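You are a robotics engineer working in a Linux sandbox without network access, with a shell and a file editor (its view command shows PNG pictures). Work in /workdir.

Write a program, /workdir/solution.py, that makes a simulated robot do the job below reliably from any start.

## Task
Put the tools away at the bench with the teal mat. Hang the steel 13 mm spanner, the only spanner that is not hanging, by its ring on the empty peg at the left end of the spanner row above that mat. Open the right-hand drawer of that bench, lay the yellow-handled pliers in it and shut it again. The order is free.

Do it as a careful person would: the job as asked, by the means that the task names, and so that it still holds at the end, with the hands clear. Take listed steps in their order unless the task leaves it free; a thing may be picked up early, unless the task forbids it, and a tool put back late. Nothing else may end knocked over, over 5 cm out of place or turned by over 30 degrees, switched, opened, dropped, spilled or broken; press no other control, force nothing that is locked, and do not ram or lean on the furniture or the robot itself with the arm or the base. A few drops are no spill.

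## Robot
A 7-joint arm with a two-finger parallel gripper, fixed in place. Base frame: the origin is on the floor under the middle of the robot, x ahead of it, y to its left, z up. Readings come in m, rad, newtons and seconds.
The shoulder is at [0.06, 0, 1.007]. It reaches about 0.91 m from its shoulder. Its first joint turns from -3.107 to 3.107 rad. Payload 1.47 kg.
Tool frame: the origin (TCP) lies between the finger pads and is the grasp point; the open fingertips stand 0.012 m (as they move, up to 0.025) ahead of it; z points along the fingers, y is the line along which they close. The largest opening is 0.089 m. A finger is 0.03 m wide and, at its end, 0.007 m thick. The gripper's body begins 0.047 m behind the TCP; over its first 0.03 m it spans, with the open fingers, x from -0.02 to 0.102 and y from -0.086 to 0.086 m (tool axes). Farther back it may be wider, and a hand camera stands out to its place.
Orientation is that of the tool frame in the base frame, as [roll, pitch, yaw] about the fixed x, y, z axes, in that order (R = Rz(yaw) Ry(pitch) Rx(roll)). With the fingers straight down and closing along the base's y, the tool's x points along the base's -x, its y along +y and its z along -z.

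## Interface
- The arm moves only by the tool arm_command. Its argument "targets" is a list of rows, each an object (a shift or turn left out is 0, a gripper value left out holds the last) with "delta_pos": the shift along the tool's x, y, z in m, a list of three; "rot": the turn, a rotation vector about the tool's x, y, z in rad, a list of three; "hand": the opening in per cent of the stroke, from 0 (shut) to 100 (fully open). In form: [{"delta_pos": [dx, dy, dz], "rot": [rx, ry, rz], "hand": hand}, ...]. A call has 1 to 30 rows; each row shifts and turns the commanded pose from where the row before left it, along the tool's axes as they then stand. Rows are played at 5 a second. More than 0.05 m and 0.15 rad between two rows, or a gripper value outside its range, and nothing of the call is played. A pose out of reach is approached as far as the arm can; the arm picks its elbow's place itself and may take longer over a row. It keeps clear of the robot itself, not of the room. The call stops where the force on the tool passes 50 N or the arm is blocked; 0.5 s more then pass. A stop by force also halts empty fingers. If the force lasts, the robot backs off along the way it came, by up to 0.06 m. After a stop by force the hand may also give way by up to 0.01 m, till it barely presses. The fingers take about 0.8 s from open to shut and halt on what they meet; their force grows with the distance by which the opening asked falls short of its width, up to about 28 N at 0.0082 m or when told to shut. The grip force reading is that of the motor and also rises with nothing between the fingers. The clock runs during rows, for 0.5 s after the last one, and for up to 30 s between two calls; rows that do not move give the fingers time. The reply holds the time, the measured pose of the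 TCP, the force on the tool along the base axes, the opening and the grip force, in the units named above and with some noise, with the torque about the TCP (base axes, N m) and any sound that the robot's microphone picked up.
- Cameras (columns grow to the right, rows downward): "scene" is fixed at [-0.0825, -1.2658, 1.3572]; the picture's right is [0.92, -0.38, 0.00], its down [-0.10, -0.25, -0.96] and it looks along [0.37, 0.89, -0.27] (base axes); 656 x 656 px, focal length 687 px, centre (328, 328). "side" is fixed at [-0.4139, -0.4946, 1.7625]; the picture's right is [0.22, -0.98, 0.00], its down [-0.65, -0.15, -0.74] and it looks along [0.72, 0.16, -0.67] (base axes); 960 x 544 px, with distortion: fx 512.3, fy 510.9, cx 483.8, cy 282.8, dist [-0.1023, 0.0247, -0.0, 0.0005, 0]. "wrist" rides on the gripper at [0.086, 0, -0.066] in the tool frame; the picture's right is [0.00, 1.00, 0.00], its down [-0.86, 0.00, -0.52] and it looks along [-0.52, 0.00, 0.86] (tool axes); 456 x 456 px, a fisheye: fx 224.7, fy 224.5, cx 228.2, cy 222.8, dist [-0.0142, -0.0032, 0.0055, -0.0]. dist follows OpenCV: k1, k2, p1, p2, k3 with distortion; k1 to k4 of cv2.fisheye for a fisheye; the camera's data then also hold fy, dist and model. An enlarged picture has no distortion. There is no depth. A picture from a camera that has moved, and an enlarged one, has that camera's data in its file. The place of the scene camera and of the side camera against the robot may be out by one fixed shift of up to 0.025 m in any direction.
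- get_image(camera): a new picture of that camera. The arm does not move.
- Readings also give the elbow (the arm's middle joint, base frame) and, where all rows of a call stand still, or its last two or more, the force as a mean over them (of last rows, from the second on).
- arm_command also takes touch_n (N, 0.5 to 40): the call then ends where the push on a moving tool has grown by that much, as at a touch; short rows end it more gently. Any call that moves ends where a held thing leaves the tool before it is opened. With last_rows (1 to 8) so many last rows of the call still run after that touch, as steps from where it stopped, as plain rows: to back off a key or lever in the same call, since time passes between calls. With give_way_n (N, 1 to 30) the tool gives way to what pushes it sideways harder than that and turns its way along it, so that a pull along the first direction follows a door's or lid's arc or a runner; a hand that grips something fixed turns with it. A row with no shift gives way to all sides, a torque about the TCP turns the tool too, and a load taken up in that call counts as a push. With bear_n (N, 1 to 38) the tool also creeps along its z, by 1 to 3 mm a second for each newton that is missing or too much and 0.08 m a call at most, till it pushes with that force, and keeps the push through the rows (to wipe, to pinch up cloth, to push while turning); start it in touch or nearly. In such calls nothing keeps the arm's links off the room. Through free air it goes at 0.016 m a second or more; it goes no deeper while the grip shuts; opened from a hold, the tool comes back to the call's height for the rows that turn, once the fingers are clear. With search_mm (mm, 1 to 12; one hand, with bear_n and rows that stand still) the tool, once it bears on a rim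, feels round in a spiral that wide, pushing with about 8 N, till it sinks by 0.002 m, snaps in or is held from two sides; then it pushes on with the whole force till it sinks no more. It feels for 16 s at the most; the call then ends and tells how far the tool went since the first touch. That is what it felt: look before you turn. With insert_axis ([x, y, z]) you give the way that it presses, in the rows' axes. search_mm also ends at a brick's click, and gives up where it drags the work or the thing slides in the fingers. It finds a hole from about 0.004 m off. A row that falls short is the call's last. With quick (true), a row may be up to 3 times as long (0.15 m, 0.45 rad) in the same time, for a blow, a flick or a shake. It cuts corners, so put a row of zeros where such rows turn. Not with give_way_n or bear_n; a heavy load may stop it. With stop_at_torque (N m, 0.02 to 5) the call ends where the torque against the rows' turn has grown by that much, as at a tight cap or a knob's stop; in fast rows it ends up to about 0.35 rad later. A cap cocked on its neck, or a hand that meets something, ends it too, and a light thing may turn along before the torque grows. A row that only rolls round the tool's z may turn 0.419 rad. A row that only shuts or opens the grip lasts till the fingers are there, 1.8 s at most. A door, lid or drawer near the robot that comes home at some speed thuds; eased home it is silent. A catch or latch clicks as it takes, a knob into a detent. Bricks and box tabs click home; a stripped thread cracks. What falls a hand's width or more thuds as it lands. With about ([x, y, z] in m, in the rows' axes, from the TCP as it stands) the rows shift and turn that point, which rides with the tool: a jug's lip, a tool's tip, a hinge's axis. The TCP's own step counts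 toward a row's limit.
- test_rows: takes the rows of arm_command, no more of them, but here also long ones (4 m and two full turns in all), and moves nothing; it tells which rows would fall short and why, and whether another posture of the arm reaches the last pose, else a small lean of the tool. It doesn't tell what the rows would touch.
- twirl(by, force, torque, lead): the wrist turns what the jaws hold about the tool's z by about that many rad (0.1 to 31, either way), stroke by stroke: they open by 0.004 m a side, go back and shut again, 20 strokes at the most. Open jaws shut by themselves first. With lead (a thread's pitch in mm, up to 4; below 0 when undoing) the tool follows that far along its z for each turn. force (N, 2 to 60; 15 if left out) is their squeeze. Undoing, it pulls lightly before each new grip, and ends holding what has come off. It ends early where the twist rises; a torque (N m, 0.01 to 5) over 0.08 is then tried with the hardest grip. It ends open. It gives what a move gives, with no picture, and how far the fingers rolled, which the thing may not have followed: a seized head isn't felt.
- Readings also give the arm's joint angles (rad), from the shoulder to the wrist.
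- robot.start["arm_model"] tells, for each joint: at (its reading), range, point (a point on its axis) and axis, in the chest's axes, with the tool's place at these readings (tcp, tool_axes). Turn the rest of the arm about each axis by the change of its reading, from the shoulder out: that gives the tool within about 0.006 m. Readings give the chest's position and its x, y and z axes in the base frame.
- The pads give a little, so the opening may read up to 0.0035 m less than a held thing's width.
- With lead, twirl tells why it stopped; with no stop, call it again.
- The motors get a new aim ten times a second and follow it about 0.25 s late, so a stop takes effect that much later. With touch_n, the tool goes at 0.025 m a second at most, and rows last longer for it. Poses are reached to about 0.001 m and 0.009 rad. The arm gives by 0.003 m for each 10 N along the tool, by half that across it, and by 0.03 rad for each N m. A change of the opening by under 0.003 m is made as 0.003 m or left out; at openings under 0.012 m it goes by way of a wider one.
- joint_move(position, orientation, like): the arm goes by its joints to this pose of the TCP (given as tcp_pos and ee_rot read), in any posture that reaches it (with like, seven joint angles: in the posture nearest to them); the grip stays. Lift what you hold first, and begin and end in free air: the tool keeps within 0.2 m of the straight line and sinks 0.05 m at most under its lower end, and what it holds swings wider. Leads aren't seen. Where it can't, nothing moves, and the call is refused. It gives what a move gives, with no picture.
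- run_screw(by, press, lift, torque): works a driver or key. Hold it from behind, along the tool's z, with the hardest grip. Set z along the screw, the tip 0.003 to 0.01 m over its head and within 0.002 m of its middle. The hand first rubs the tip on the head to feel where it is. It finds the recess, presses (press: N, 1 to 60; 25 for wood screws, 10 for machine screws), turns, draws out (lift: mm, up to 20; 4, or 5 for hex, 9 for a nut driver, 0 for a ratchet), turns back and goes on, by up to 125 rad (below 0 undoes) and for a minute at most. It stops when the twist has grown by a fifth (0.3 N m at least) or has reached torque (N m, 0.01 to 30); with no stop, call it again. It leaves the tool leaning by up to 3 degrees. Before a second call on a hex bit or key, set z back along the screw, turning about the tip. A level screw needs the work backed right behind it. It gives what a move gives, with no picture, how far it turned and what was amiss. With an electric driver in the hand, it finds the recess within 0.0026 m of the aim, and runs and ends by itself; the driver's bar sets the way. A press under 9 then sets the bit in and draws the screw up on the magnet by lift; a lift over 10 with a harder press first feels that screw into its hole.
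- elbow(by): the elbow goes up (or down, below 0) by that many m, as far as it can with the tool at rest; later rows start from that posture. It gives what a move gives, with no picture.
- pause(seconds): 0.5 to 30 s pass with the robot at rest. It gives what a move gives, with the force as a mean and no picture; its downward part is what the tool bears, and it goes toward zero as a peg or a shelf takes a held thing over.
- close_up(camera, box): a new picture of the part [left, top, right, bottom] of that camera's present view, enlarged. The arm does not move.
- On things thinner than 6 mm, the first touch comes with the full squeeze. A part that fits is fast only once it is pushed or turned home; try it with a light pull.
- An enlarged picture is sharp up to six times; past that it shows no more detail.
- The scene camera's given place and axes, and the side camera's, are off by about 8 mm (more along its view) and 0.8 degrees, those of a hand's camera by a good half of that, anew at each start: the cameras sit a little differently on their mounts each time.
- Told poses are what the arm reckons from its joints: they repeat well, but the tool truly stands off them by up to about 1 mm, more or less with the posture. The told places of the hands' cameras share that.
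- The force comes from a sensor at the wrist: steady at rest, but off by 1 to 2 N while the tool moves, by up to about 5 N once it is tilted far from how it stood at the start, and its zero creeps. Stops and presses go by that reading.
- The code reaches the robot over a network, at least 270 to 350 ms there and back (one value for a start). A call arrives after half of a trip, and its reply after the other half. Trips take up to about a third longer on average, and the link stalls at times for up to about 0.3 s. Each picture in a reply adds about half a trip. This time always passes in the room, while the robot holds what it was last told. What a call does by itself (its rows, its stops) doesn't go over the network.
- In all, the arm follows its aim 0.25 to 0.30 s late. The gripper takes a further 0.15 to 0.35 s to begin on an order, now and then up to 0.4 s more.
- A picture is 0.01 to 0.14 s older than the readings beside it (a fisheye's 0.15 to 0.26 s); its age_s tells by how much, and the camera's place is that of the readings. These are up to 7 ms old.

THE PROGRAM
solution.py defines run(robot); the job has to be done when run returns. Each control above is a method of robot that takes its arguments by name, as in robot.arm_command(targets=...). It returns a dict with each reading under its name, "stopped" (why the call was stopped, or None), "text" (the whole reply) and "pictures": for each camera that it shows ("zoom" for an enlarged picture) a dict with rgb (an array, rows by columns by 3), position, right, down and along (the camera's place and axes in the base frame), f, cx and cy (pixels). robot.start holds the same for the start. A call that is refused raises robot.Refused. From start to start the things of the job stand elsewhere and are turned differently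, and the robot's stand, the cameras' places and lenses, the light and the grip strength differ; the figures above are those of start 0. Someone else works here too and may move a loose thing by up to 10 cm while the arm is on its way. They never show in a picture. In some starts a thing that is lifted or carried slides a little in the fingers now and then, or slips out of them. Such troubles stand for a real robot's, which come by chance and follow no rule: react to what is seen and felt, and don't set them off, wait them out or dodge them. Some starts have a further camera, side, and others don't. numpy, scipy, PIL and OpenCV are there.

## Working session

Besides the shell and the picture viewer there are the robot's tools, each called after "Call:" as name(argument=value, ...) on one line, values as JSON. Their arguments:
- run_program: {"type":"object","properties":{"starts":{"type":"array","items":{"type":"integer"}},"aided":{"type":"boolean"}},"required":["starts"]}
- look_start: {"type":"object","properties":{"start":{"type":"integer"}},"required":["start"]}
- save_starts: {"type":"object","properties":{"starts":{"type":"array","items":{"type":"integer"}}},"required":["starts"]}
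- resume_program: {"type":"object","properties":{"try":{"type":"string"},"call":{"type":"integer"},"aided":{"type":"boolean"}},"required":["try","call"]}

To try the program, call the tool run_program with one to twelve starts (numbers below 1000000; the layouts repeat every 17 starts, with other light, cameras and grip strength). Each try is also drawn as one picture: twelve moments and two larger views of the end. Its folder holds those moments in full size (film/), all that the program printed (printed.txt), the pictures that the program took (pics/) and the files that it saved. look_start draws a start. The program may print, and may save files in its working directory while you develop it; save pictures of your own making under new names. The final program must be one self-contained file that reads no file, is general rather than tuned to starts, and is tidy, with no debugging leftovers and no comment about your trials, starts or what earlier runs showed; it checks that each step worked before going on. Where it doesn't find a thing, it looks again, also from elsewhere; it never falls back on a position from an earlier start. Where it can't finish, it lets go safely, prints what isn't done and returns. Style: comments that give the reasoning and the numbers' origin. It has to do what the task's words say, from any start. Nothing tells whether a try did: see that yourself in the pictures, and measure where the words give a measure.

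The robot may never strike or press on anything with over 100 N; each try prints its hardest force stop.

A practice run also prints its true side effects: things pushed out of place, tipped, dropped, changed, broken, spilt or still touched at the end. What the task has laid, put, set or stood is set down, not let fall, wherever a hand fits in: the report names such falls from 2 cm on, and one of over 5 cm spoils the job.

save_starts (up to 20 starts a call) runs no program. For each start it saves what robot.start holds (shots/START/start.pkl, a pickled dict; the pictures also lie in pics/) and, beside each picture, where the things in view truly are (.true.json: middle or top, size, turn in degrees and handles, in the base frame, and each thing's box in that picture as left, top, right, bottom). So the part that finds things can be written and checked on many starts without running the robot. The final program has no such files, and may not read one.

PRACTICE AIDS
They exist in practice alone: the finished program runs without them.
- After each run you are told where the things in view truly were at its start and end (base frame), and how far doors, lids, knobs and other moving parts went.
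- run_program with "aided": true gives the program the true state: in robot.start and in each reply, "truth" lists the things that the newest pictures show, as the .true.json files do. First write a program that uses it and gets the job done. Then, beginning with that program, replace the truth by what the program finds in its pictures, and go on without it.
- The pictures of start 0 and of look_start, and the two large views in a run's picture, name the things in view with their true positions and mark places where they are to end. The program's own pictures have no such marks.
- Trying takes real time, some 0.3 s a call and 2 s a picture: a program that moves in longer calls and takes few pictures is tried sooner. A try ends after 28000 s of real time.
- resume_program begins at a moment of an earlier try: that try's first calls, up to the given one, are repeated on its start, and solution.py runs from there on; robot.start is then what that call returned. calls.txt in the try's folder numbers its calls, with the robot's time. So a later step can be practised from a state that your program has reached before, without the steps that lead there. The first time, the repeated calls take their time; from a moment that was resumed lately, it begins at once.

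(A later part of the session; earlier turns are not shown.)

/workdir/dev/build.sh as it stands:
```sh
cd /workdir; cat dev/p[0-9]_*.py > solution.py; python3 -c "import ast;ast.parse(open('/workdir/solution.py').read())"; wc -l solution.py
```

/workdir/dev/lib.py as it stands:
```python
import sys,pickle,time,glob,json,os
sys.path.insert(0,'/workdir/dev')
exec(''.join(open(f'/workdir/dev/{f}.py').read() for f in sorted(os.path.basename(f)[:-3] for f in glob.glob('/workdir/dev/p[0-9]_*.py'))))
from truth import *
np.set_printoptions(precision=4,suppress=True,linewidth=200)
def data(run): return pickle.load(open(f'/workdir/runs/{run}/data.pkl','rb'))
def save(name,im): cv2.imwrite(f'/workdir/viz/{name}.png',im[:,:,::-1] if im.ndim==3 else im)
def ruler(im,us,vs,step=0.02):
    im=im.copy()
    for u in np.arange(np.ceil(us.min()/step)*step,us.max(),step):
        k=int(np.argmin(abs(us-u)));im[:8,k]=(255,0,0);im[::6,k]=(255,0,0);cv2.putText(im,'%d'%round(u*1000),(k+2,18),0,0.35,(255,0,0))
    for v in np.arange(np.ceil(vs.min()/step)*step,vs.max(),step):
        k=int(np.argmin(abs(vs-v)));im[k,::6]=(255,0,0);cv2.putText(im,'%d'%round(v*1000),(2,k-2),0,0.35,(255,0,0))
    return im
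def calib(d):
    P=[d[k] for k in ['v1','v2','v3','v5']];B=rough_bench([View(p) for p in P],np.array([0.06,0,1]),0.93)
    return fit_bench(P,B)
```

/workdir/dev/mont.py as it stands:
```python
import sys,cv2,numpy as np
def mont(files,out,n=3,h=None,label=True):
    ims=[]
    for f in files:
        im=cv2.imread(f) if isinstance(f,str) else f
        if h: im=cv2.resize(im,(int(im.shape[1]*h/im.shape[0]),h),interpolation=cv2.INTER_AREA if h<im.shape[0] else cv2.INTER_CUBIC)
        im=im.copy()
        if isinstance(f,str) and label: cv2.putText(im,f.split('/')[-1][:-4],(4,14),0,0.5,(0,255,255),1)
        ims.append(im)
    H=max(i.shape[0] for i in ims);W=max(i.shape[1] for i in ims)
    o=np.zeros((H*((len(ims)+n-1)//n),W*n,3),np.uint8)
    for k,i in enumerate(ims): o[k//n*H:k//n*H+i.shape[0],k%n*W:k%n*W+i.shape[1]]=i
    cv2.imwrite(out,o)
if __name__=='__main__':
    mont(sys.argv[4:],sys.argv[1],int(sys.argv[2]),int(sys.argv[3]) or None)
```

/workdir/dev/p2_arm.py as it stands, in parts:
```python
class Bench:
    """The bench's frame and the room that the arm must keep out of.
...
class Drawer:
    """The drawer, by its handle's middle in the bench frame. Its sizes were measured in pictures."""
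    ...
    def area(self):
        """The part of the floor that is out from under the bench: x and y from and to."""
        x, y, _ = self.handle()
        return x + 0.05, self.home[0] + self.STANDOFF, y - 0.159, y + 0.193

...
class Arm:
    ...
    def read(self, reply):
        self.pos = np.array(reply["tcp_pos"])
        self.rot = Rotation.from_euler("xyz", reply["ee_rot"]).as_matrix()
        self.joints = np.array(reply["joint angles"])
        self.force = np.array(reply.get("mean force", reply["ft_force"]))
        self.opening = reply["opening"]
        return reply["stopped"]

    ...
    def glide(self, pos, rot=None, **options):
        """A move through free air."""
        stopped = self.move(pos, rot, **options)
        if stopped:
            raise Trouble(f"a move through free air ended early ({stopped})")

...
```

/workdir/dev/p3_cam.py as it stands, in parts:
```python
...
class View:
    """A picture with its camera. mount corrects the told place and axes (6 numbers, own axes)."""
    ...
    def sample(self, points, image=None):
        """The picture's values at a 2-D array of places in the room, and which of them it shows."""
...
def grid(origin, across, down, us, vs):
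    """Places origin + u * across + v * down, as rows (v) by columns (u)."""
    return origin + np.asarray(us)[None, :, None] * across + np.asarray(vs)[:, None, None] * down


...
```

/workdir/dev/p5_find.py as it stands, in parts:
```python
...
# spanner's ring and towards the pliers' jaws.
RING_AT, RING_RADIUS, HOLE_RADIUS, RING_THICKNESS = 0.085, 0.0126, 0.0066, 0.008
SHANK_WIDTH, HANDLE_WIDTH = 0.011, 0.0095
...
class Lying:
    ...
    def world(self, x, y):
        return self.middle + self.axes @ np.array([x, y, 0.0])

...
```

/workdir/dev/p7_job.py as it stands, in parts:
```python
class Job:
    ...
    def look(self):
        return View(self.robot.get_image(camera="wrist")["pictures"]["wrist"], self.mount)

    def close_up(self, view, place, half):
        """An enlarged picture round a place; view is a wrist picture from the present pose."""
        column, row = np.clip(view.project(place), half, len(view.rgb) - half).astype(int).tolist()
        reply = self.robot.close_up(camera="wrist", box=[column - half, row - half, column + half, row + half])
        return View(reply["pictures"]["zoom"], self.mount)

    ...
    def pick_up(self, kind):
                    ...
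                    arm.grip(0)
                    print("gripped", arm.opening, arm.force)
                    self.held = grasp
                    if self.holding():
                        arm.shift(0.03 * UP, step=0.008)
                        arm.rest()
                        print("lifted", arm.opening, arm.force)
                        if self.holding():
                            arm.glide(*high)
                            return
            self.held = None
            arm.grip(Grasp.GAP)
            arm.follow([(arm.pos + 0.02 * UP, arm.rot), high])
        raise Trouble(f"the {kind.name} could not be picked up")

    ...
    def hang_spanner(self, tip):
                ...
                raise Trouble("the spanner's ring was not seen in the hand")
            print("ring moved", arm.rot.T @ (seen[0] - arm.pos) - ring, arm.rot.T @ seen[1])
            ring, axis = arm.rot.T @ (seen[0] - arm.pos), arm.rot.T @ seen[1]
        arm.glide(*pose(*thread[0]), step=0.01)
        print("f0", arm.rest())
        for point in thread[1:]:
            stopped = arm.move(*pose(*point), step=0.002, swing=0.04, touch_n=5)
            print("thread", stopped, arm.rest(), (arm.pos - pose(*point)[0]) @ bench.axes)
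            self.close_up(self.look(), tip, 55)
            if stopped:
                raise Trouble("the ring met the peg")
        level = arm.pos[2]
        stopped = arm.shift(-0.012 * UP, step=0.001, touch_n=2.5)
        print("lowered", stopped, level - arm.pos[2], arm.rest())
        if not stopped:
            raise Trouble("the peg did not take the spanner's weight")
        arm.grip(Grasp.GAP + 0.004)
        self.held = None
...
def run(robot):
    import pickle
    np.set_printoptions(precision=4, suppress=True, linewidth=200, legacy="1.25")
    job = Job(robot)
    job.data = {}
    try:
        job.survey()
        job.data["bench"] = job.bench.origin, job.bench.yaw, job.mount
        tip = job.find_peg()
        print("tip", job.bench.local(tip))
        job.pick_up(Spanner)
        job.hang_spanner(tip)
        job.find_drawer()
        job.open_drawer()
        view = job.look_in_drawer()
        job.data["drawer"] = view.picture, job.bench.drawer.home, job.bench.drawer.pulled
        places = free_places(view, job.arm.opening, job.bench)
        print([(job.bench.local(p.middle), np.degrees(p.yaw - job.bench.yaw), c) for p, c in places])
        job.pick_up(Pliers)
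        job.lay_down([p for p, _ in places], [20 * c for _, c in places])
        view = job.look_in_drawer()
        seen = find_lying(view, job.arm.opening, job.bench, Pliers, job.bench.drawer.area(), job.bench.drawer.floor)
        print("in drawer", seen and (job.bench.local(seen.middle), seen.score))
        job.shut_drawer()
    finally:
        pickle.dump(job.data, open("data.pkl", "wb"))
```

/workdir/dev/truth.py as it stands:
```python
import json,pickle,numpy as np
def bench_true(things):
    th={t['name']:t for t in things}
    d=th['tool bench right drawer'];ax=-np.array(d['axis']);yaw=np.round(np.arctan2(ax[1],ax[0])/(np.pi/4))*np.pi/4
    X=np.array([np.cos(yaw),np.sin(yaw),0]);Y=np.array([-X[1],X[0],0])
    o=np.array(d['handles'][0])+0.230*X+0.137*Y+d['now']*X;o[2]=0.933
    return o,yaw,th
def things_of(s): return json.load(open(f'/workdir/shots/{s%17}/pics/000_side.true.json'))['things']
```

Call:
run_program(starts=[0])

```text
start 0: the program ran to its end; ended at 253 s after 130 calls; force stops 0; side effects: none; picture: runs/006_start0/film.png
truly, at the start (base frame, m): spanner middle [0.566, -0.267, 0.937], turned -50.0 degrees; first spanner peg top [0.798, -0.304, 1.31], turned -90.0 degrees; tool bench right drawer middle [0.536, -0.48, 0.803], slid to 0.0 (shut 0.0, open 0.306); pliers middle [0.561, -0.51, 0.938], turned -77.0 degrees; battery pack middle [0.698, -0.228, 1.47], turned 180.0 degrees; battery pack middle [0.715, -0.084, 1.47], turned 180.0 degrees
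truly, at the end (base frame, m): spanner middle [0.802, -0.304, 1.219], turned -178.0 degrees; first spanner peg top [0.798, -0.304, 1.31], turned -90.0 degrees; tool bench right drawer middle [0.536, -0.48, 0.803], slid to 0.0 (shut 0.0, open 0.306); pliers middle [0.519, -0.471, 0.792], turned -19.0 degrees; craft mat middle [0.612, -0.36, 0.931], turned -90.0 degrees; pocket work light middle [0.632, -0.689, 0.954], turned -98.0 degrees; tool case right latch middle [0.52, -0.595, 0.563], turned to -0.0 degrees (shut 0.0, open 70.0); tool case left latch middle [0.52, -0.325, 0.563], turned to -0.0 degrees (shut 0.0, open 70.0); tool case lid middle [0.65, -0.46, 0.571], turned to -0.0 degrees (shut 0.0, open 100.0)
truly, parts that move: tool bench right drawer slides from 0 (shut) to 306 (open) mm: 0 at the start, 0 to 222.4 on the way, 0 at the end; orbital sander switch turns from -7 (shut) to 7 (open) degrees: -7 at the start, -7 to -7 on the way, -7 at the end; tool bench left drawer slides from 0 (shut) to 306 (open) mm: 0 at the start, 0 to 0 on the way, 0 at the end; microscope power button slides from 0 (shut) to 3 (open) mm: -0 at the start, -0 to -0 on the way, -0 at the end; tool case right latch turns from 0 (shut) to 70 (open) degrees: -0 at the start, -0 to -0 on the way, -0 at the end; tool case left latch turns from 0 (shut) to 70 (open) degrees: -0 at the start, -0 to -0 on the way, -0 at the end; tool case lid turns from 0 (shut) to 100 (open) degrees: -0 at the start, -0 to -0 on the way, -0 at the end
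0.    ]), 310.40003222401754, 0.8124017715454102, 0.00036009148809995395)
touched 0.0013089828146584104
gripped 0.0 [ 0.02 -0.12  0.23]
spanner grasp ((-0.015, 0, 0), 0, 0)
seen (array([-0.0649,  0.0043,  0.    ]), 316.9042557893851, 0.7860020995140076, 0.001790238392322427)
touched 0.0013089828146584104
gripped 0.012 [-0.18 -0.04  0.16]
lifted 0.012 [-0.16 -0.02 -0.8 ]
ring (0.79504305, 0.8) 0.6367790679311525 [ 0.6391 -0.3601]
ring moved [-0.0021 -0.0001  0.0152] [-0.1539  0.      0.9881]
ring (0.7633931, 1.0000000000000002) 0.6058827531014391 [ 0.5605 -0.4592]
ring moved [-0.0002 -0.0003 -0.0001] [-0.1534 -0.      0.9882]
f0 [ 0.63 -0.29 -0.44]
thread None [ 0.63 -0.26 -0.61] [-0.     -0.0004  0.0001]
thread None [ 0.6  -0.19 -0.41] [ 0.0001  0.0003 -0.0001]
thread None [ 0.74 -0.72 -0.47] [-0.0006 -0.0002  0.0001]
lowered stopped in row 9: the force on the tool changed by as much as was asked; the commanded pose now lies on the row's line, as far along as the tool got 0.0045999999999999375 [ 0.68 -0.54  0.55]
rings [[ 0.1912  0.055   0.369 ]
 [ 0.1912  0.008   0.371 ]
 [ 0.1912 -0.045   0.371 ]
 [ 0.1912 -0.095   0.371 ]
 [ 0.1912 -0.143   0.372 ]
 [ 0.1912 -0.196   0.372 ]]
handle (0.7635428, array([-0.232, -0.136, -0.12 ]))
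handle None 0.0108 [-0.8   2.25  0.36] [ 0.0005  0.0007 -0.0006] [-0.929  0.562 -0.37   1.948  1.468  1.03  -0.744]
pulled None 0.0108 [3.4 1.6 0.2]
[(array([-0.3159, -0.095 , -0.144 ]), 0.0, 0.0034041076), (array([-0.3159, -0.073 , -0.144 ]), 19.99999999999998, 0.00563682), (array([-0.3159, -0.111 , -0.144 ]), -19.99999999999998, 0.0018415723), (array([-0.3199, -0.111 , -0.144 ]), 180.00000000000006, 0.002163875), (array([-0.3219, -0.091 , -0.144 ]), 159.99999999999997, 0.0038028338), (array([-0.3179, -0.103 , -0.144 ]), 200.00000000000003, 0.0023999326)]
pliers grasp ((-0.024, -0.021, 17), 8, 0)
seen (array([-0.0513, -0.1496,  0.    ]), 282.7881487426759, 0.8126281499862671, 0.001438155780822634)
touched 0.001464684581718223
gripped 0.01 [-0.47 -0.26  0.37]
lifted 0.01 [-0.17 -0.14 -0.59]
laid 0.0006646845817180891 [-0.3  0.2  1. ] 0.01
in drawer (array([-0.3161, -0.1094, -0.144 ]), 0.7038788795471191)
handle None 0.0108 [0.39 0.3  0.62] [ 0.0001  0.0006 -0.0004] [-1.244  0.487 -0.485  2.014  1.124  1.201 -0.857]
pushed [ 4.5 -3.3  0.3]
shut stopped in row 15: the force on the tool changed by as much as was asked; the commanded pose now lies on the row's line, as far along as the tool got [-0.5 -0.6  0.4] -0.0006989638696709988
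```

View /workdir/runs/006_start0/film.png

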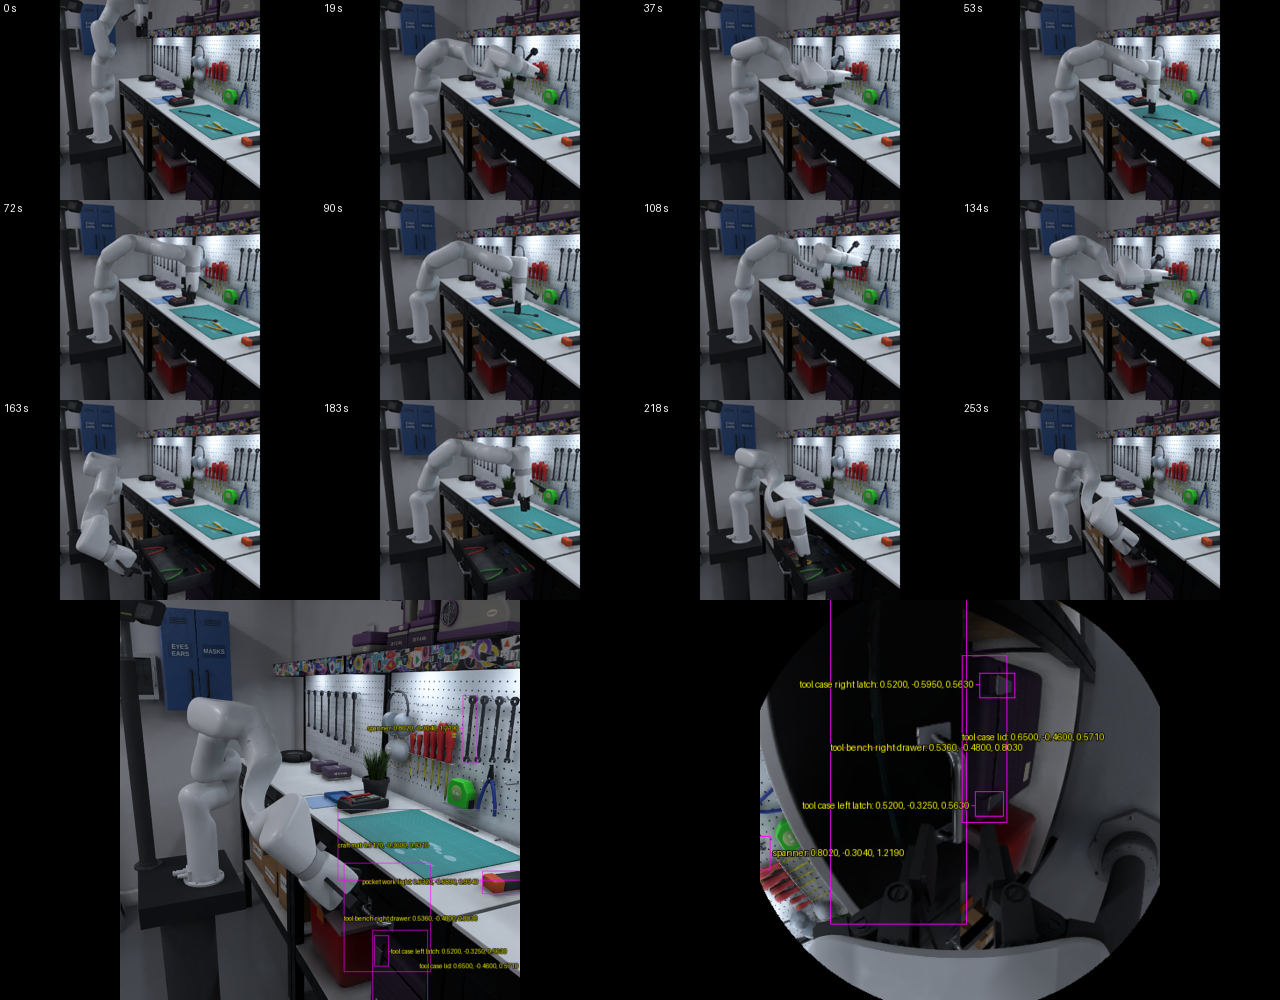

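```bash
cd /workdir; head -12 runs/006_start0/printed.txt; ls runs/006_start0/pics | grep png | tr '\n' ' '; ls runs/006_start0/film
```

```text
tip [0.1632 0.0562 0.3846]
spanner grasp ((-0.015, 0, 0), 0, 0)
seen (array([-0.0457,  0.0931,  0.    ]), 310.40003222401754, 0.8124017715454102, 0.00036009148809995395)
touched 0.0013089828146584104
gripped 0.0 [ 0.02 -0.12  0.23]
spanner grasp ((-0.015, 0, 0), 0, 0)
seen (array([-0.0649,  0.0043,  0.    ]), 316.9042557893851, 0.7860020995140076, 0.001790238392322427)
touched 0.0013089828146584104
gripped 0.012 [-0.18 -0.04  0.16]
lifted 0.012 [-0.16 -0.02 -0.8 ]
ring (0.79504305, 0.8) 0.6367790679311525 [ 0.6391 -0.3601]
ring moved [-0.0021 -0.0001  0.0152] [-0.1539  0.      0.9881]
000_scene.png 000_side.png 000_wrist.png 003_wrist.png 006_wrist.png 008_wrist.png 012_wrist.png 016_wrist.png 018_wrist.png 022_wrist.png 023_zoom.png 025_wrist.png 026_zoom.png 029_wrist.png 030_zoom.png 036_wrist.png 039_wrist.png 053_wrist.png 056_wrist.png 073_wrist.png 074_zoom.png 076_wrist.png 077_zoom.png 083_wrist.png 084_zoom.png 088_wrist.png 089_zoom.png 093_wrist.png 094_zoom.png 103_wrist.png 106_wrist.png 109_wrist.png 121_wrist.png 125_wrist.png 127_wrist.png 150_wrist.png 00_0s.png
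01_19s.png
02_37s.png
03_53s.png
04_72s.png
05_90s.png
06_108s.png
07_134s.png
08_163s.png
09_183s.png
10_218s.png
11_253s.png
```

```bash
cd /workdir; python3 dev/mont.py viz/a.png 4 330 runs/006_start0/pics/0{39_wrist,53_wrist,73_wrist,74_zoom,77_zoom,84_zoom,89_zoom,94_zoom}.png; cp runs/006_start0/film/06_108s.png viz/b.png
```

```text
(no output)
```

View /workdir/viz/a.png

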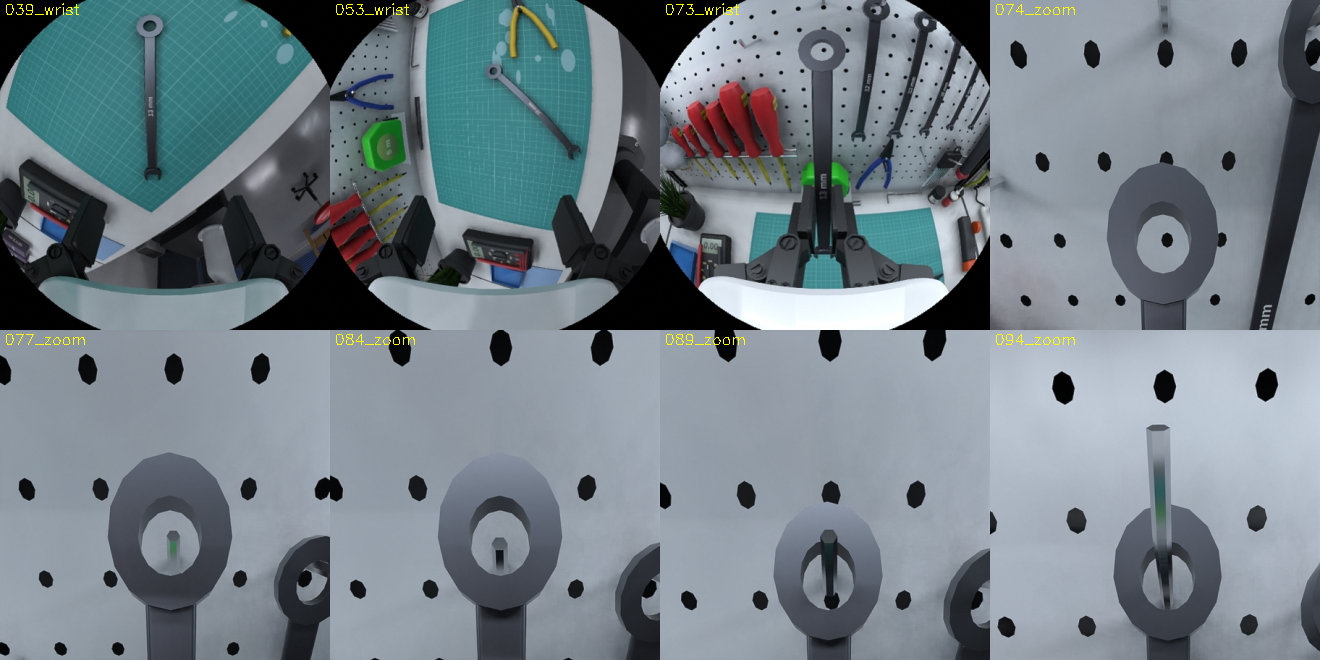

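```bash
cd /workdir/dev; python3 - <<'E'
s=open('p5_find.py').read()
s=s.replace("0.085, 0.0126, 0.0066, 0.008","0.085, 0.0126, 0.0067, 0.008")
open('p5_find.py','w').write(s)
s=open('p7_job.py').read()
s=s.replace("""            self.close_up(self.look(), tip, 55)
""","")
s=s.replace("""                            arm.glide(*high)
                            return""","""                            arm.glide(*high)
                            self.data[kind.name] = self.look().picture, arm.pos, arm.rot, grasp.middle, grasp.axes, grasp.pinch
                            return""")
s=s.replace("""    job.data = {}
    try:""","""    job.data = {}
    log = open("log.txt", "w")
    global print
    shown = print
    print = lambda *a: shown(*a, file=log, flush=True)
    try:""")
open('p7_job.py','w').write(s)
E
sh build.sh
```

```text
1299 solution.py
```

Call:
run_program(starts=[18,19,20,22,25,26])

```text
start 18: the program ran to its end; ended at 249 s after 124 calls; force stops 0; side effects: none; picture: runs/007_start18/film.png
truly, at the start (base frame, m): spanner middle [0.356, 0.527, 0.937], turned 102.0 degrees; first spanner peg top [0.354, 0.748, 1.31], turned 0.0 degrees; tool bench right drawer middle [0.53, 0.486, 0.803], slid to 0.0 (shut 0.0, open 0.306); pliers middle [0.487, 0.568, 0.938], turned -53.0 degrees
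truly, at the end (base frame, m): spanner middle [0.354, 0.752, 1.219], turned 115.0 degrees; first spanner peg top [0.354, 0.748, 1.31], turned 0.0 degrees; tool bench right drawer middle [0.53, 0.486, 0.803], slid to 0.0 (shut 0.0, open 0.306); pliers middle [0.516, 0.468, 0.792], turned -70.0 degrees; craft mat middle [0.41, 0.562, 0.931], turned 0.0 degrees; pocket work light middle [0.739, 0.582, 0.954], turned -8.0 degrees; tool case right latch middle [0.645, 0.47, 0.563], turned to -0.0 degrees (shut 0.0, open 70.0); tool case left latch middle [0.375, 0.47, 0.563], turned to -0.0 degrees (shut 0.0, open 70.0); tool case lid middle [0.51, 0.6, 0.571], turned to -0.0 degrees (shut 0.0, open 100.0)
truly, parts that move: tool bench right drawer slides from 0 (shut) to 306 (open) mm: 0 at the start, 0 to 223.6 on the way, 0 at the end; tool bench left drawer slides from 0 (shut) to 306 (open) mm: 0 at the start, 0 to 0 on the way, 0 at the end; microscope power button slides from 0 (shut) to 3 (open) mm: -0 at the start, -0 to -0 on the way, -0 at the end; tool case right latch turns from 0 (shut) to 70 (open) degrees: -0 at the start, -0 to -0 on the way, -0 at the end; tool case left latch turns from 0 (shut) to 70 (open) degrees: -0 at the start, -0 to -0 on the way, -0 at the end; tool case lid turns from 0 (shut) to 100 (open) degrees: -0 at the start, -0 to -0 on the way, -0 at the end

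start 19: the program ran to its end; ended at 265 s after 130 calls; force stops 0; side effects: none; picture: runs/007_start19/film.png
truly, at the start (base frame, m): spanner middle [0.292, 0.582, 0.937], turned -31.0 degrees; first spanner peg top [0.304, 0.798, 1.31], turned 0.0 degrees; tool bench right drawer middle [0.48, 0.536, 0.803], slid to 0.0 (shut 0.0, open 0.306); pliers middle [0.512, 0.581, 0.938], turned -6.0 degrees
truly, at the end (base frame, m): spanner middle [0.303, 0.801, 1.219], turned -1.0 degrees; first spanner peg top [0.304, 0.798, 1.31], turned 0.0 degrees; tool bench right drawer middle [0.48, 0.536, 0.803], slid to 0.0 (shut 0.0, open 0.306); pliers middle [0.469, 0.52, 0.792], turned 71.0 degrees; marker pen middle [0.539, 0.62, 0.792], turned 0.0 degrees; craft mat middle [0.36, 0.612, 0.931], turned 0.0 degrees; marker pen middle [0.373, 0.622, 0.792], turned 2.0 degrees; pocket work light middle [0.689, 0.632, 0.954], turned -8.0 degrees; tool case right latch middle [0.595, 0.52, 0.563], turned to -0.0 degrees (shut 0.0, open 70.0); tool case left latch middle [0.325, 0.52, 0.563], turned to -0.0 degrees (shut 0.0, open 70.0); tool case lid middle [0.46, 0.65, 0.571], turned to -0.0 degrees (shut 0.0, open 100.0)
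truly, parts that move: tool bench right drawer slides from 0 (shut) to 306 (open) mm: 0 at the start, 0 to 223.6 on the way, 0 at the end; tool bench left drawer slides from 0 (shut) to 306 (open) mm: 0 at the start, 0 to 0 on the way, 0 at the end; tool case left latch turns from 0 (shut) to 70 (open) degrees: -0 at the start, -0 to -0 on the way, -0 at the end; tool case right latch turns from 0 (shut) to 70 (open) degrees: -0 at the start, -0 to -0 on the way, -0 at the end; tool case lid turns from 0 (shut) to 100 (open) degrees: -0 at the start, -0 to -0 on the way, -0 at the end; microscope power button slides from 0 (shut) to 3 (open) mm: -0 at the start, -0 to -0 on the way, -0 at the end; power board power switch turns from -7 (shut) to 7 (open) degrees: 7 at the start, 7 to 7 on the way, 7 at the end; keyboard z key slides from 0 (shut) to 3 (open) mm: -0 at the start, -0 to -0 on the way, -0 at the end

start 20: the program ran to its end; ended at 234 s after 120 calls; force stops 0; side effects: none; picture: runs/007_start20/film.png
truly, at the start (base frame, m): spanner middle [0.009, 0.563, 0.937], turned 172.0 degrees; first spanner peg top [0.054, 0.848, 1.31], turned 0.0 degrees; tool bench right drawer middle [0.23, 0.586, 0.803], slid to 0.0 (shut 0.0, open 0.306); pliers middle [0.211, 0.63, 0.938], turned 67.0 degrees
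truly, at the end (base frame, m): spanner middle [0.054, 0.85, 1.219], turned 104.0 degrees; first spanner peg top [0.054, 0.848, 1.31], turned 0.0 degrees; tool bench right drawer middle [0.23, 0.586, 0.803], slid to 0.0 (shut 0.0, open 0.306); pliers middle [0.208, 0.561, 0.792], turned 89.0 degrees; craft mat middle [0.11, 0.662, 0.931], turned 0.0 degrees; tool case right latch middle [0.345, 0.57, 0.563], turned to -0.0 degrees (shut 0.0, open 70.0); pocket work light middle [0.439, 0.682, 0.954], turned -8.0 degrees; tool case left latch middle [0.075, 0.57, 0.563], turned to -0.0 degrees (shut 0.0, open 70.0); tool case lid middle [0.21, 0.7, 0.571], turned to -0.0 degrees (shut 0.0, open 100.0)
truly, parts that move: tool bench right drawer slides from 0 (shut) to 306 (open) mm: 0 at the start, 0 to 225.4 on the way, 0 at the end; microscope power button slides from 0 (shut) to 3 (open) mm: -0 at the start, -0 to -0 on the way, -0 at the end; tool bench left drawer slides from 0 (shut) to 306 (open) mm: 0 at the start, 0 to 0 on the way, 0 at the end; tool case right latch turns from 0 (shut) to 70 (open) degrees: -0 at the start, -0 to -0 on the way, -0 at the end; tool case left latch turns from 0 (shut) to 70 (open) degrees: -0 at the start, -0 to -0 on the way, -0 at the end; tool case lid turns from 0 (shut) to 100 (open) degrees: -0 at the start, -0 to -0 on the way, -0 at the end

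start 22: the program crashed; ended at 180 s after 98 calls; force stops 0; side effects: pliers is still touched; picture: runs/007_start22/film.png
truly, at the start (base frame, m): spanner middle [0.317, 0.626, 0.937], turned -137.0 degrees; first spanner peg top [0.304, 0.848, 1.31], turned 0.0 degrees; tool bench right drawer middle [0.48, 0.586, 0.803], slid to 0.0 (shut 0.0, open 0.306); pliers middle [0.46, 0.677, 0.938], turned 101.0 degrees
truly, at the end (base frame, m): spanner middle [0.304, 0.852, 1.219], turned -160.0 degrees; first spanner peg top [0.304, 0.848, 1.31], turned 0.0 degrees; tool bench right drawer middle [0.48, 0.36, 0.803], slid to 0.2256 (shut 0.0, open 0.306); pliers middle [0.438, 0.615, 1.018], turned 102.0 degrees; inside of the tool bench right drawer top [0.48, 0.43, 0.787], turned 0.0 degrees; craft mat middle [0.36, 0.662, 0.931], turned 0.0 degrees; marker pen middle [0.373, 0.523, 0.792], turned -2.0 degrees; long-nose pliers middle [0.405, 0.851, 1.062], turned 0.0 degrees; marker pen middle [0.373, 0.484, 0.792], turned -2.0 degrees; tape measure middle [0.307, 0.846, 1.028], turned 0.0 degrees; marker pen middle [0.537, 0.522, 0.792], turned 1.0 degrees; tweezers middle [0.329, 0.84, 0.933], turned 1.0 degrees; marker pen middle [0.373, 0.446, 0.792], turned 2.0 degrees; marker pen middle [0.531, 0.485, 0.792], turned -2.0 degrees; pocket work light middle [0.689, 0.682, 0.954], turned -8.0 degrees; hex key set middle [0.567, 0.848, 1.059], turned 0.0 degrees
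truly, parts that move: tool bench right drawer slides from 0 (shut) to 306 (open) mm: 0 at the start, 0 to 225.6 on the way, 225.6 at the end; tool bench left drawer slides from 0 (shut) to 306 (open) mm: 0 at the start, 0 to 0 on the way, 0 at the end; tool case right latch turns from 0 (shut) to 70 (open) degrees: -0 at the start, -0 to -0 on the way, -0 at the end; tool case left latch turns from 0 (shut) to 70 (open) degrees: -0 at the start, -0 to -0 on the way, -0 at the end; tool case lid turns from 0 (shut) to 100 (open) degrees: -0 at the start, -0 to -0 on the way, -0 at the end
Traceback (most recent call last):
  File "solution.py", line 1293, in run
    job.lay_down([p for p, _ in places], [20 * c for _, c in places])
    ~~~~~~~~~~~~^^^^^^^^^^^^^^^^^^^^^^^^^^^^^^^^^^^^^^^^^^^^^^^^^^^^^
  File "solution.py", line 1143, in lay_down
    raise Trouble(f"the hand has no room to lay the {grasp.kind.name} down")
<run_path>.Trouble: the hand has no room to lay the pliers down

start 25: the program crashed; ended at 188 s after 108 calls; force stops 0; side effects: pliers is still touched; picture: runs/007_start25/film.png
truly, at the start (base frame, m): spanner middle [0.629, 0.258, 0.937], turned 45.0 degrees; first spanner peg top [0.814, 0.385, 1.31], turned -45.0 degrees; tool bench right drawer middle [0.754, 0.075, 0.803], slid to 0.0 (shut 0.0, open 0.306); pliers middle [0.809, 0.167, 0.938], turned -61.0 degrees
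truly, at the end (base frame, m): spanner middle [0.816, 0.387, 1.219], turned -60.0 degrees; first spanner peg top [0.814, 0.385, 1.31], turned -45.0 degrees; tool bench right drawer middle [0.596, -0.083, 0.803], slid to 0.2239 (shut 0.0, open 0.306); pliers middle [0.747, 0.172, 1.018], turned -61.0 degrees; inside of the tool bench right drawer top [0.645, -0.034, 0.787], turned -45.0 degrees; craft mat middle [0.723, 0.214, 0.931], turned -45.0 degrees; long-nose pliers middle [0.888, 0.316, 1.062], turned -45.0 degrees; tape measure middle [0.815, 0.381, 1.028], turned -45.0 degrees; tweezers middle [0.826, 0.362, 0.933], turned -44.0 degrees; marker pen middle [0.634, 0.108, 0.792], turned -47.0 degrees; hex key middle [0.963, 0.236, 0.932], turned 133.0 degrees; hex key set middle [1.0, 0.199, 1.059], turned -45.0 degrees; screwdriver middle [0.762, 0.437, 1.099], turned 156.0 degrees; spanner middle [0.85, 0.353, 1.223], turned 43.0 degrees; spanner middle [0.887, 0.316, 1.227], turned 135.0 degrees; marker pen middle [0.607, 0.08, 0.792], turned -47.0 degrees
truly, parts that move: tool bench right drawer slides from 0 (shut) to 306 (open) mm: 0 at the start, 0 to 223.9 on the way, 223.9 at the end; tool bench left drawer slides from 0 (shut) to 306 (open) mm: 0 at the start, 0 to 0 on the way, 0 at the end; microscope power button slides from 0 (shut) to 3 (open) mm: -0 at the start, -0 to -0 on the way, -0 at the end; tool case right latch turns from 0 (shut) to 70 (open) degrees: -0 at the start, -0 to -0 on the way, -0 at the end; tool case left latch turns from 0 (shut) to 70 (open) degrees: -0 at the start, -0 to -0 on the way, -0 at the end; tool case lid turns from 0 (shut) to 100 (open) degrees: -0 at the start, -0 to -0 on the way, -0 at the end
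Traceback (most recent call last):
  File "solution.py", line 1293, in run
    job.lay_down([p for p, _ in places], [20 * c for _, c in places])
    ~~~~~~~~~~~~^^^^^^^^^^^^^^^^^^^^^^^^^^^^^^^^^^^^^^^^^^^^^^^^^^^^^
  File "solution.py", line 1147, in lay_down
    high, (pos, rot) = chains[arm.travel(chains, bench, grasp.load(), [costs[k] for k in fitting])]
                              ~~~~~~~~~~^^^^^^^^^^^^^^^^^^^^^^^^^^^^^^^^^^^^^^^^^^^^^^^^^^^^^^^^^^
  File "solution.py", line 383, in travel
    raise Trouble("no clear way to the next pose was found")
<run_path>.Trouble: no clear way to the next pose was found

start 26: the program crashed; ended at 97 s after 55 calls; force stops 0; side effects: none; picture: runs/007_start26/film.png
truly, at the start (base frame, m): spanner middle [0.177, 0.555, 0.937], turned -176.0 degrees; first spanner peg top [0.254, 0.848, 1.31], turned 0.0 degrees; tool bench right drawer middle [0.43, 0.586, 0.803], slid to 0.0 (shut 0.0, open 0.306); pliers middle [0.366, 0.663, 0.938], turned 159.0 degrees
truly, at the end (base frame, m): spanner middle [0.213, 0.532, 0.937], turned -176.0 degrees; first spanner peg top [0.254, 0.848, 1.31], turned 0.0 degrees; tool bench right drawer middle [0.43, 0.586, 0.803], slid to 0.0 (shut 0.0, open 0.306); pliers middle [0.366, 0.663, 0.938], turned 159.0 degrees; craft mat middle [0.31, 0.662, 0.931], turned 0.0 degrees; multimeter middle [0.0, 0.65, 0.956], turned 8.0 degrees; tape measure middle [0.257, 0.846, 1.028], turned 0.0 degrees; tweezers middle [0.279, 0.84, 0.933], turned 1.0 degrees; screwdriver middle [0.18, 0.848, 1.099], turned -159.0 degrees; long-nose pliers middle [0.355, 0.851, 1.062], turned 0.0 degrees; tool bench left drawer middle [0.026, 0.586, 0.803], slid to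 0.0 (shut 0.0, open 0.306); screwdriver middle [0.141, 0.848, 1.118], turned -161.0 degrees; screwdriver middle [0.105, 0.848, 1.105], turned -57.0 degrees; screwdriver middle [0.068, 0.848, 1.119], turned -159.0 degrees; spanner middle [0.301, 0.85, 1.223], turned 88.0 degrees; screwdriver middle [0.026, 0.848, 1.109], turned 66.0 degrees
truly, parts that move: tool bench right drawer slides from 0 (shut) to 306 (open) mm: 0 at the start, 0 to 0 on the way, 0 at the end; tool bench left drawer slides from 0 (shut) to 306 (open) mm: 0 at the start, 0 to 0 on the way, 0 at the end; grey organiser front clip turns from 0 (shut) to 70 (open) degrees: 0 at the start, 0 to 0 on the way, 0 at the end
Traceback (most recent call last):
  File "solution.py", line 1284, in run
    job.pick_up(Spanner)
    ~~~~~~~~~~~^^^^^^^^^
  File "solution.py", line 1130, in pick_up
    arm.glide(*high)
    ~~~~~~~~~^^^^^^^
  File "solution.py", line 359, in glide
    raise Trouble(f"a move through free air ended early ({stopped})")
<run_path>.Trouble: a move through free air ended early (stopped in row 4: the held thing left the tool; the commanded pose is now the measured one)
```

```bash
cd /workdir; for s in 18 19 20 22 25 26; do echo "== $s"; cut -c1-170 runs/007_start$s/log.txt | grep -v "^ \[\|^thread None\|^ring (\|^\[(array" | sed 's/stopped in row.*as the tool got/TOUCH/'; done
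```

```text
== 18
tip [0.1593 0.0578 0.3839]
spanner grasp ((-0.015, 0, 0), 0, 0)
seen (array([-0.0359,  0.0549,  0.    ]), 11.67073625760887, 0.794819712638855, 0.0012319265886967033)
touched -1.2780267859668903e-05
gripped 0.012 [-0.1  -0.07  0.  ]
lifted 0.012 [-0.06 -0.12 -1.04]
ring moved [-0.0005  0.0007 -0.0006] [ 0.0061 -0.      1.    ]
ring moved [-0.0007 -0.0002  0.0002] [ 0.0039 -0.      1.    ]
f0 [-0.36  0.33 -0.75]
lowered TOUCH 0.0062999999
rings [[ 0.1873  0.058   0.369 ]
handle (0.77102727, array([-0.232, -0.137, -0.121]))
handle None 0.0109 [1.23 1.53 1.99] [ 0.0007 -0.0006  0.0006] [ 0.532  0.52  -0.211  1.979  1.44   0.941 -0.749]
pulled None 0.0109 [7.9 3.4 0.7]
pliers grasp ((-0.024, -0.021, 197), 0, -4)
seen (array([ 0.0043, -0.078 ,  0.    ]), 216.63947668599056, 0.7807253003120422, 0.002027039957228905)
touched 0.006422745474506275
pliers grasp ((-0.024, -0.021, 197), 23, -4)
seen (array([ 0.0597, -0.0199,  0.    ]), 214.89586577941, 0.7943416833877563, 0.0010048576345484247)
touched -0.00044140692281946503
gripped 0.0099 [-0.23  0.02  0.17]
lifted 0.0099 [-0.34  0.08 -0.62]
laid -0.000541406922819565 [0.1 0.  0.4] 0.0099
in drawer (array([-0.3166, -0.1061, -0.145 ]), 0.5772746801376343)
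handle None 0.0109 [-0.78  1.65  2.97] [ 0.0012 -0.0001  0.0007] [ 0.173  0.417 -0.288  2.07   1.061  1.107 -0.827]
pushed [0.  9.7 0.3]
shut TOUCH [-4.2 -1.1  3.8
== 19
tip [0.1598 0.056  0.3841]
spanner grasp ((-0.015, 0, 0), 0, 0)
seen (array([-0.031 ,  0.0694,  0.    ]), 239.12129058478314, 0.8264937996864319, 0.0008390445193793866)
touched 0.0013667717682591674
gripped 0.0 [-0.13 -0.22 -0.36]
spanner grasp ((-0.015, 0, 0), 0, 0)
seen (array([-0.0452, -0.0145,  0.    ]), 238.87763994842328, 0.8215088844299316, 0.0005519457577359628)
touched 0.0015667717682591453
gripped 0.012 [ 0.08 -0.21 -0.28]
lifted 0.012 [-0.23 -0.09 -1.43]
ring moved [-0.0001  0.0004  0.0009] [-0.0094 -0.      1.    ]
ring moved [0.     0.0003 0.0004] [-0.0134 -0.      0.9999]
f0 [ 0.25 -0.4  -1.72]
lowered TOUCH 0.00390000000
rings [[ 0.1878  0.057   0.37  ]
handle (0.73099726, array([-0.232, -0.136, -0.12 ]))
handle None 0.0108 [-0.06 -0.47 -0.76] [0.0003 0.0002 0.0002] [ 0.     0.876  0.38   1.67  -2.089 -0.693  2.494]
pulled None 0.0108 [ 0.   2.3 -0.8]
pliers grasp ((-0.024, -0.021, 17), 8, 4)
seen (array([-0.0327, -0.1515,  0.    ]), 264.47408015456045, 0.791476309299469, 0.001232138657263623)
touched 0.0012624918954863285
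gripped 0.0099 [ 0.16 -0.03 -0.17]
lifted 0.0099 [ 0.34 -0.34 -1.28]
laid 0.00026249189548621654 [-0.1 -0.8  0. ] 0.0099
in drawer (array([-0.3179, -0.1096, -0.144 ]), 0.7079547643661499)
handle None 0.0108 [ 1.36 -2.39 -0.74] [-0.0006 -0.     -0.0005] [ 0.241  0.274 -0.215  2.281  1.131  0.967 -0.834]
pushed [ 5.4 12.7 -0.7]
shut TOUCH [-2.6 -2.7 -0.7
== 20
tip [0.1603 0.0573 0.3841]
spanner grasp ((-0.015, 0, 0), 0, 3)
seen (array([-0.0988,  0.1011,  0.    ]), 81.65181394709685, 0.828252375125885, 0.0011638511239865077)
touched 5.3060972682983376e-05
gripped 0.012 [-0.28 -0.05  0.22]
lifted 0.012 [-0.11 -0.1  -0.76]
ring moved [-0.0005  0.0003 -0.0005] [ 0.0053 -0.      1.    ]
ring moved [-0.0003  0.0008  0.0001] [0.0046 0.     1.    ]
f0 [-1.55 -1.08 -0.41]
lowered TOUCH 0.0058000000
rings [[ 0.1883  0.057   0.369 ]
handle (0.7554773, array([-0.231, -0.137, -0.122]))
handle None 0.0108 [-1.2   0.22  3.56] [ 0.0013 -0.0003  0.0012] [ 0.538  0.445  0.223  2.684 -0.791 -0.829 -1.642]
pulled None 0.0108 [1.7 1.4 4.9]
pliers grasp ((-0.024, 0.021, -17), 0, 0)
seen (array([-0.0307, -0.1006,  0.    ]), 336.9232292926292, 0.7958281636238098, 0.0004115264568341773)
touched 0.00011318251016323444
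gripped 0.01 [-0.17 -0.27  0.14]
lifted 0.01 [-0.02 -0.05 -0.65]
laid 0.0010131825101631353 [ 0.2 -0.5  0.2] 0.01
in drawer (array([-0.3258, -0.0976, -0.146 ]), 0.668006420135498)
handle None 0.0108 [-0.53  1.11  3.85] [0.001  0.0001 0.0014] [ 0.478  0.253 -0.611  2.939 -1.667 -0.932  1.532]
pushed [-0.6 -0.8  4.1]
shut TOUCH [-0.4 -2.9  4.8
== 22
tip [0.1627 0.0557 0.3835]
spanner grasp ((-0.015, 0, 0), -5, 0)
seen (array([-0.0351,  0.0426,  0.    ]), 132.42990622304114, 0.8045042157173157, 0.0015023896111437697)
touched 0.0006975988244356524
gripped 0.012 [-0.12 -0.01 -0.16]
lifted 0.012 [-0.15 -0.2  -1.53]
ring moved [-0.0004  0.0002  0.0023] [0.0645 0.     0.9979]
ring moved [-0.      0.0002 -0.0003] [0.0678 0.     0.9977]
f0 [-0.46  0.03 -1.2 ]
lowered TOUCH 0.0049999999
rings [[ 0.1907  0.055   0.368 ]
handle (0.7592097, array([-0.233, -0.136, -0.12 ]))
handle None 0.0108 [0.03 0.85 1.08] [ 0.0009 -0.      0.    ] [-0.178  0.737  0.909  2.028  1.04   0.279 -0.532]
pulled None 0.0108 [ 4.5  2.3 -0.7]
pliers grasp ((-0.024, 0.021, -17), 23, 0)
seen (array([ 0.0147, -0.1002,  0.    ]), 11.276892360095898, 0.806510865688324, 0.0009957817194110922)
touched 0.0008362141542939128
gripped 0.0099 [-0.41  0.65 -0.21]
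lifted 0.0099 [ 0.15  0.45 -1.2 ]
== 25
tip [0.1609 0.0576 0.3848]
spanner grasp ((-0.015, 0, 0), 0, 0)
seen (array([-0.0352,  0.0973,  0.    ]), 0.2315484073575811, 0.7901345491409302, 0.0013763129471380177)
touched 0.0013355382221638123
gripped 0.0 [ 0.03  0.31 -0.11]
spanner grasp ((-0.015, 0, 0), 5, 0)
seen (array([0.0366, 0.0677, 0.    ]), 1.461480115712801, 0.7979618906974792, 0.0018306165652816307)
touched 0.0014233346286552928
gripped 0.012 [ 0.   -0.11  0.06]
lifted 0.012 [ 0.09  0.13 -1.14]
ring moved [-0.0003  0.0001  0.0002] [-0.0898 -0.      0.996 ]
ring moved [-0.0002 -0.0001  0.0006] [-0.0955  0.      0.9954]
f0 [ 0.08 -0.18 -0.71]
lowered TOUCH 0.0055000000
rings [[ 0.1889  0.057   0.37  ]
handle (0.74261004, array([-0.232, -0.137, -0.12 ]))
handle None 0.0108 [1.17 1.44 2.16] [0.0012 0.0001 0.0012] [ 0.119  0.541 -0.471  2.011  1.621  0.958 -0.733]
pulled None 0.0108 [2.1 1.4 2.8]
pliers grasp ((-0.024, -0.021, 17), 23, 4)
seen (array([ 0.028 , -0.0949,  0.    ]), 253.9812193375157, 0.7945085763931274, 0.00061656150473398)
touched 0.0010069115672040052
gripped 0.01 [ 0.17 -0.02 -0.09]
lifted 0.01 [-0.03  0.35 -0.92]
== 26
tip [0.1606 0.057  0.3836]
spanner grasp ((-0.015, 0, 0), 0, 0)
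seen (array([-0.1061,  0.1326,  0.    ]), 94.096095306931, 0.8086673021316528, 0.0031093256384027304)
touched 0.00032370744666532225
gripped 0.0 [-0.23 -0.11  0.05]
spanner grasp ((-0.015, 0, 0), 0, 0)
seen (array([-0.0609,  0.0864,  0.    ]), 95.81697064818566, 0.8281341791152954, 0.002226345656764396)
touched 0.00042370744666531124
gripped 0.0122 [0.02 0.3  0.01]
lifted 0.0122 [-0.1   0.02 -1.  ]
```

```bash
cd /workdir/dev; cat > t16.py <<'E'
from lib import *
ims=[]
for s in (18,20,22):
    d=data(f'007_start{s}');o,yaw,m=d['bench'];ims.append(cv2.resize(d['pliers'][0]['rgb'],(380,380)))
im2=[]
d=data('007_start22');o,yaw,m=d['bench'];B=Bench(o,yaw);p,h,pl=d['drawer'];B.drawer=Drawer(h);B.drawer.pulled=pl;print(B.drawer.area())
us,vs=np.arange(-0.12,0.36,0.00126)[:380],np.arange(0.1,0.58,0.00126)[:380]
im,sh=View(p,m).sample(grid(B.world([0,0,B.drawer.floor]),-B.left,-B.ahead,us,vs));im2.append(ruler(np.clip(im*2.5,0,255).astype(np.uint8),us,vs,0.05))
for f in ('007_start22/film/11*','006_start0/film/05*'):
    a=cv2.imread(glob.glob('/workdir/runs/'+f)[0])[:,:,::-1];print(a.shape)
    im2.append(cv2.resize(a,(380,380)) if 'start22' in f else cv2.resize(a[170:420,330:580],(380,380),interpolation=cv2.INTER_CUBIC))
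save('a',np.vstack([np.hstack(ims),np.hstack(im2)]))
E
python3 t16.py
```

```text
(np.float64(-0.4084997856096317), np.float64(-0.205), np.float64(-0.2949999999999998), np.float64(0.05700000000000016))
(400, 640, 3)
(400, 640, 3)
```

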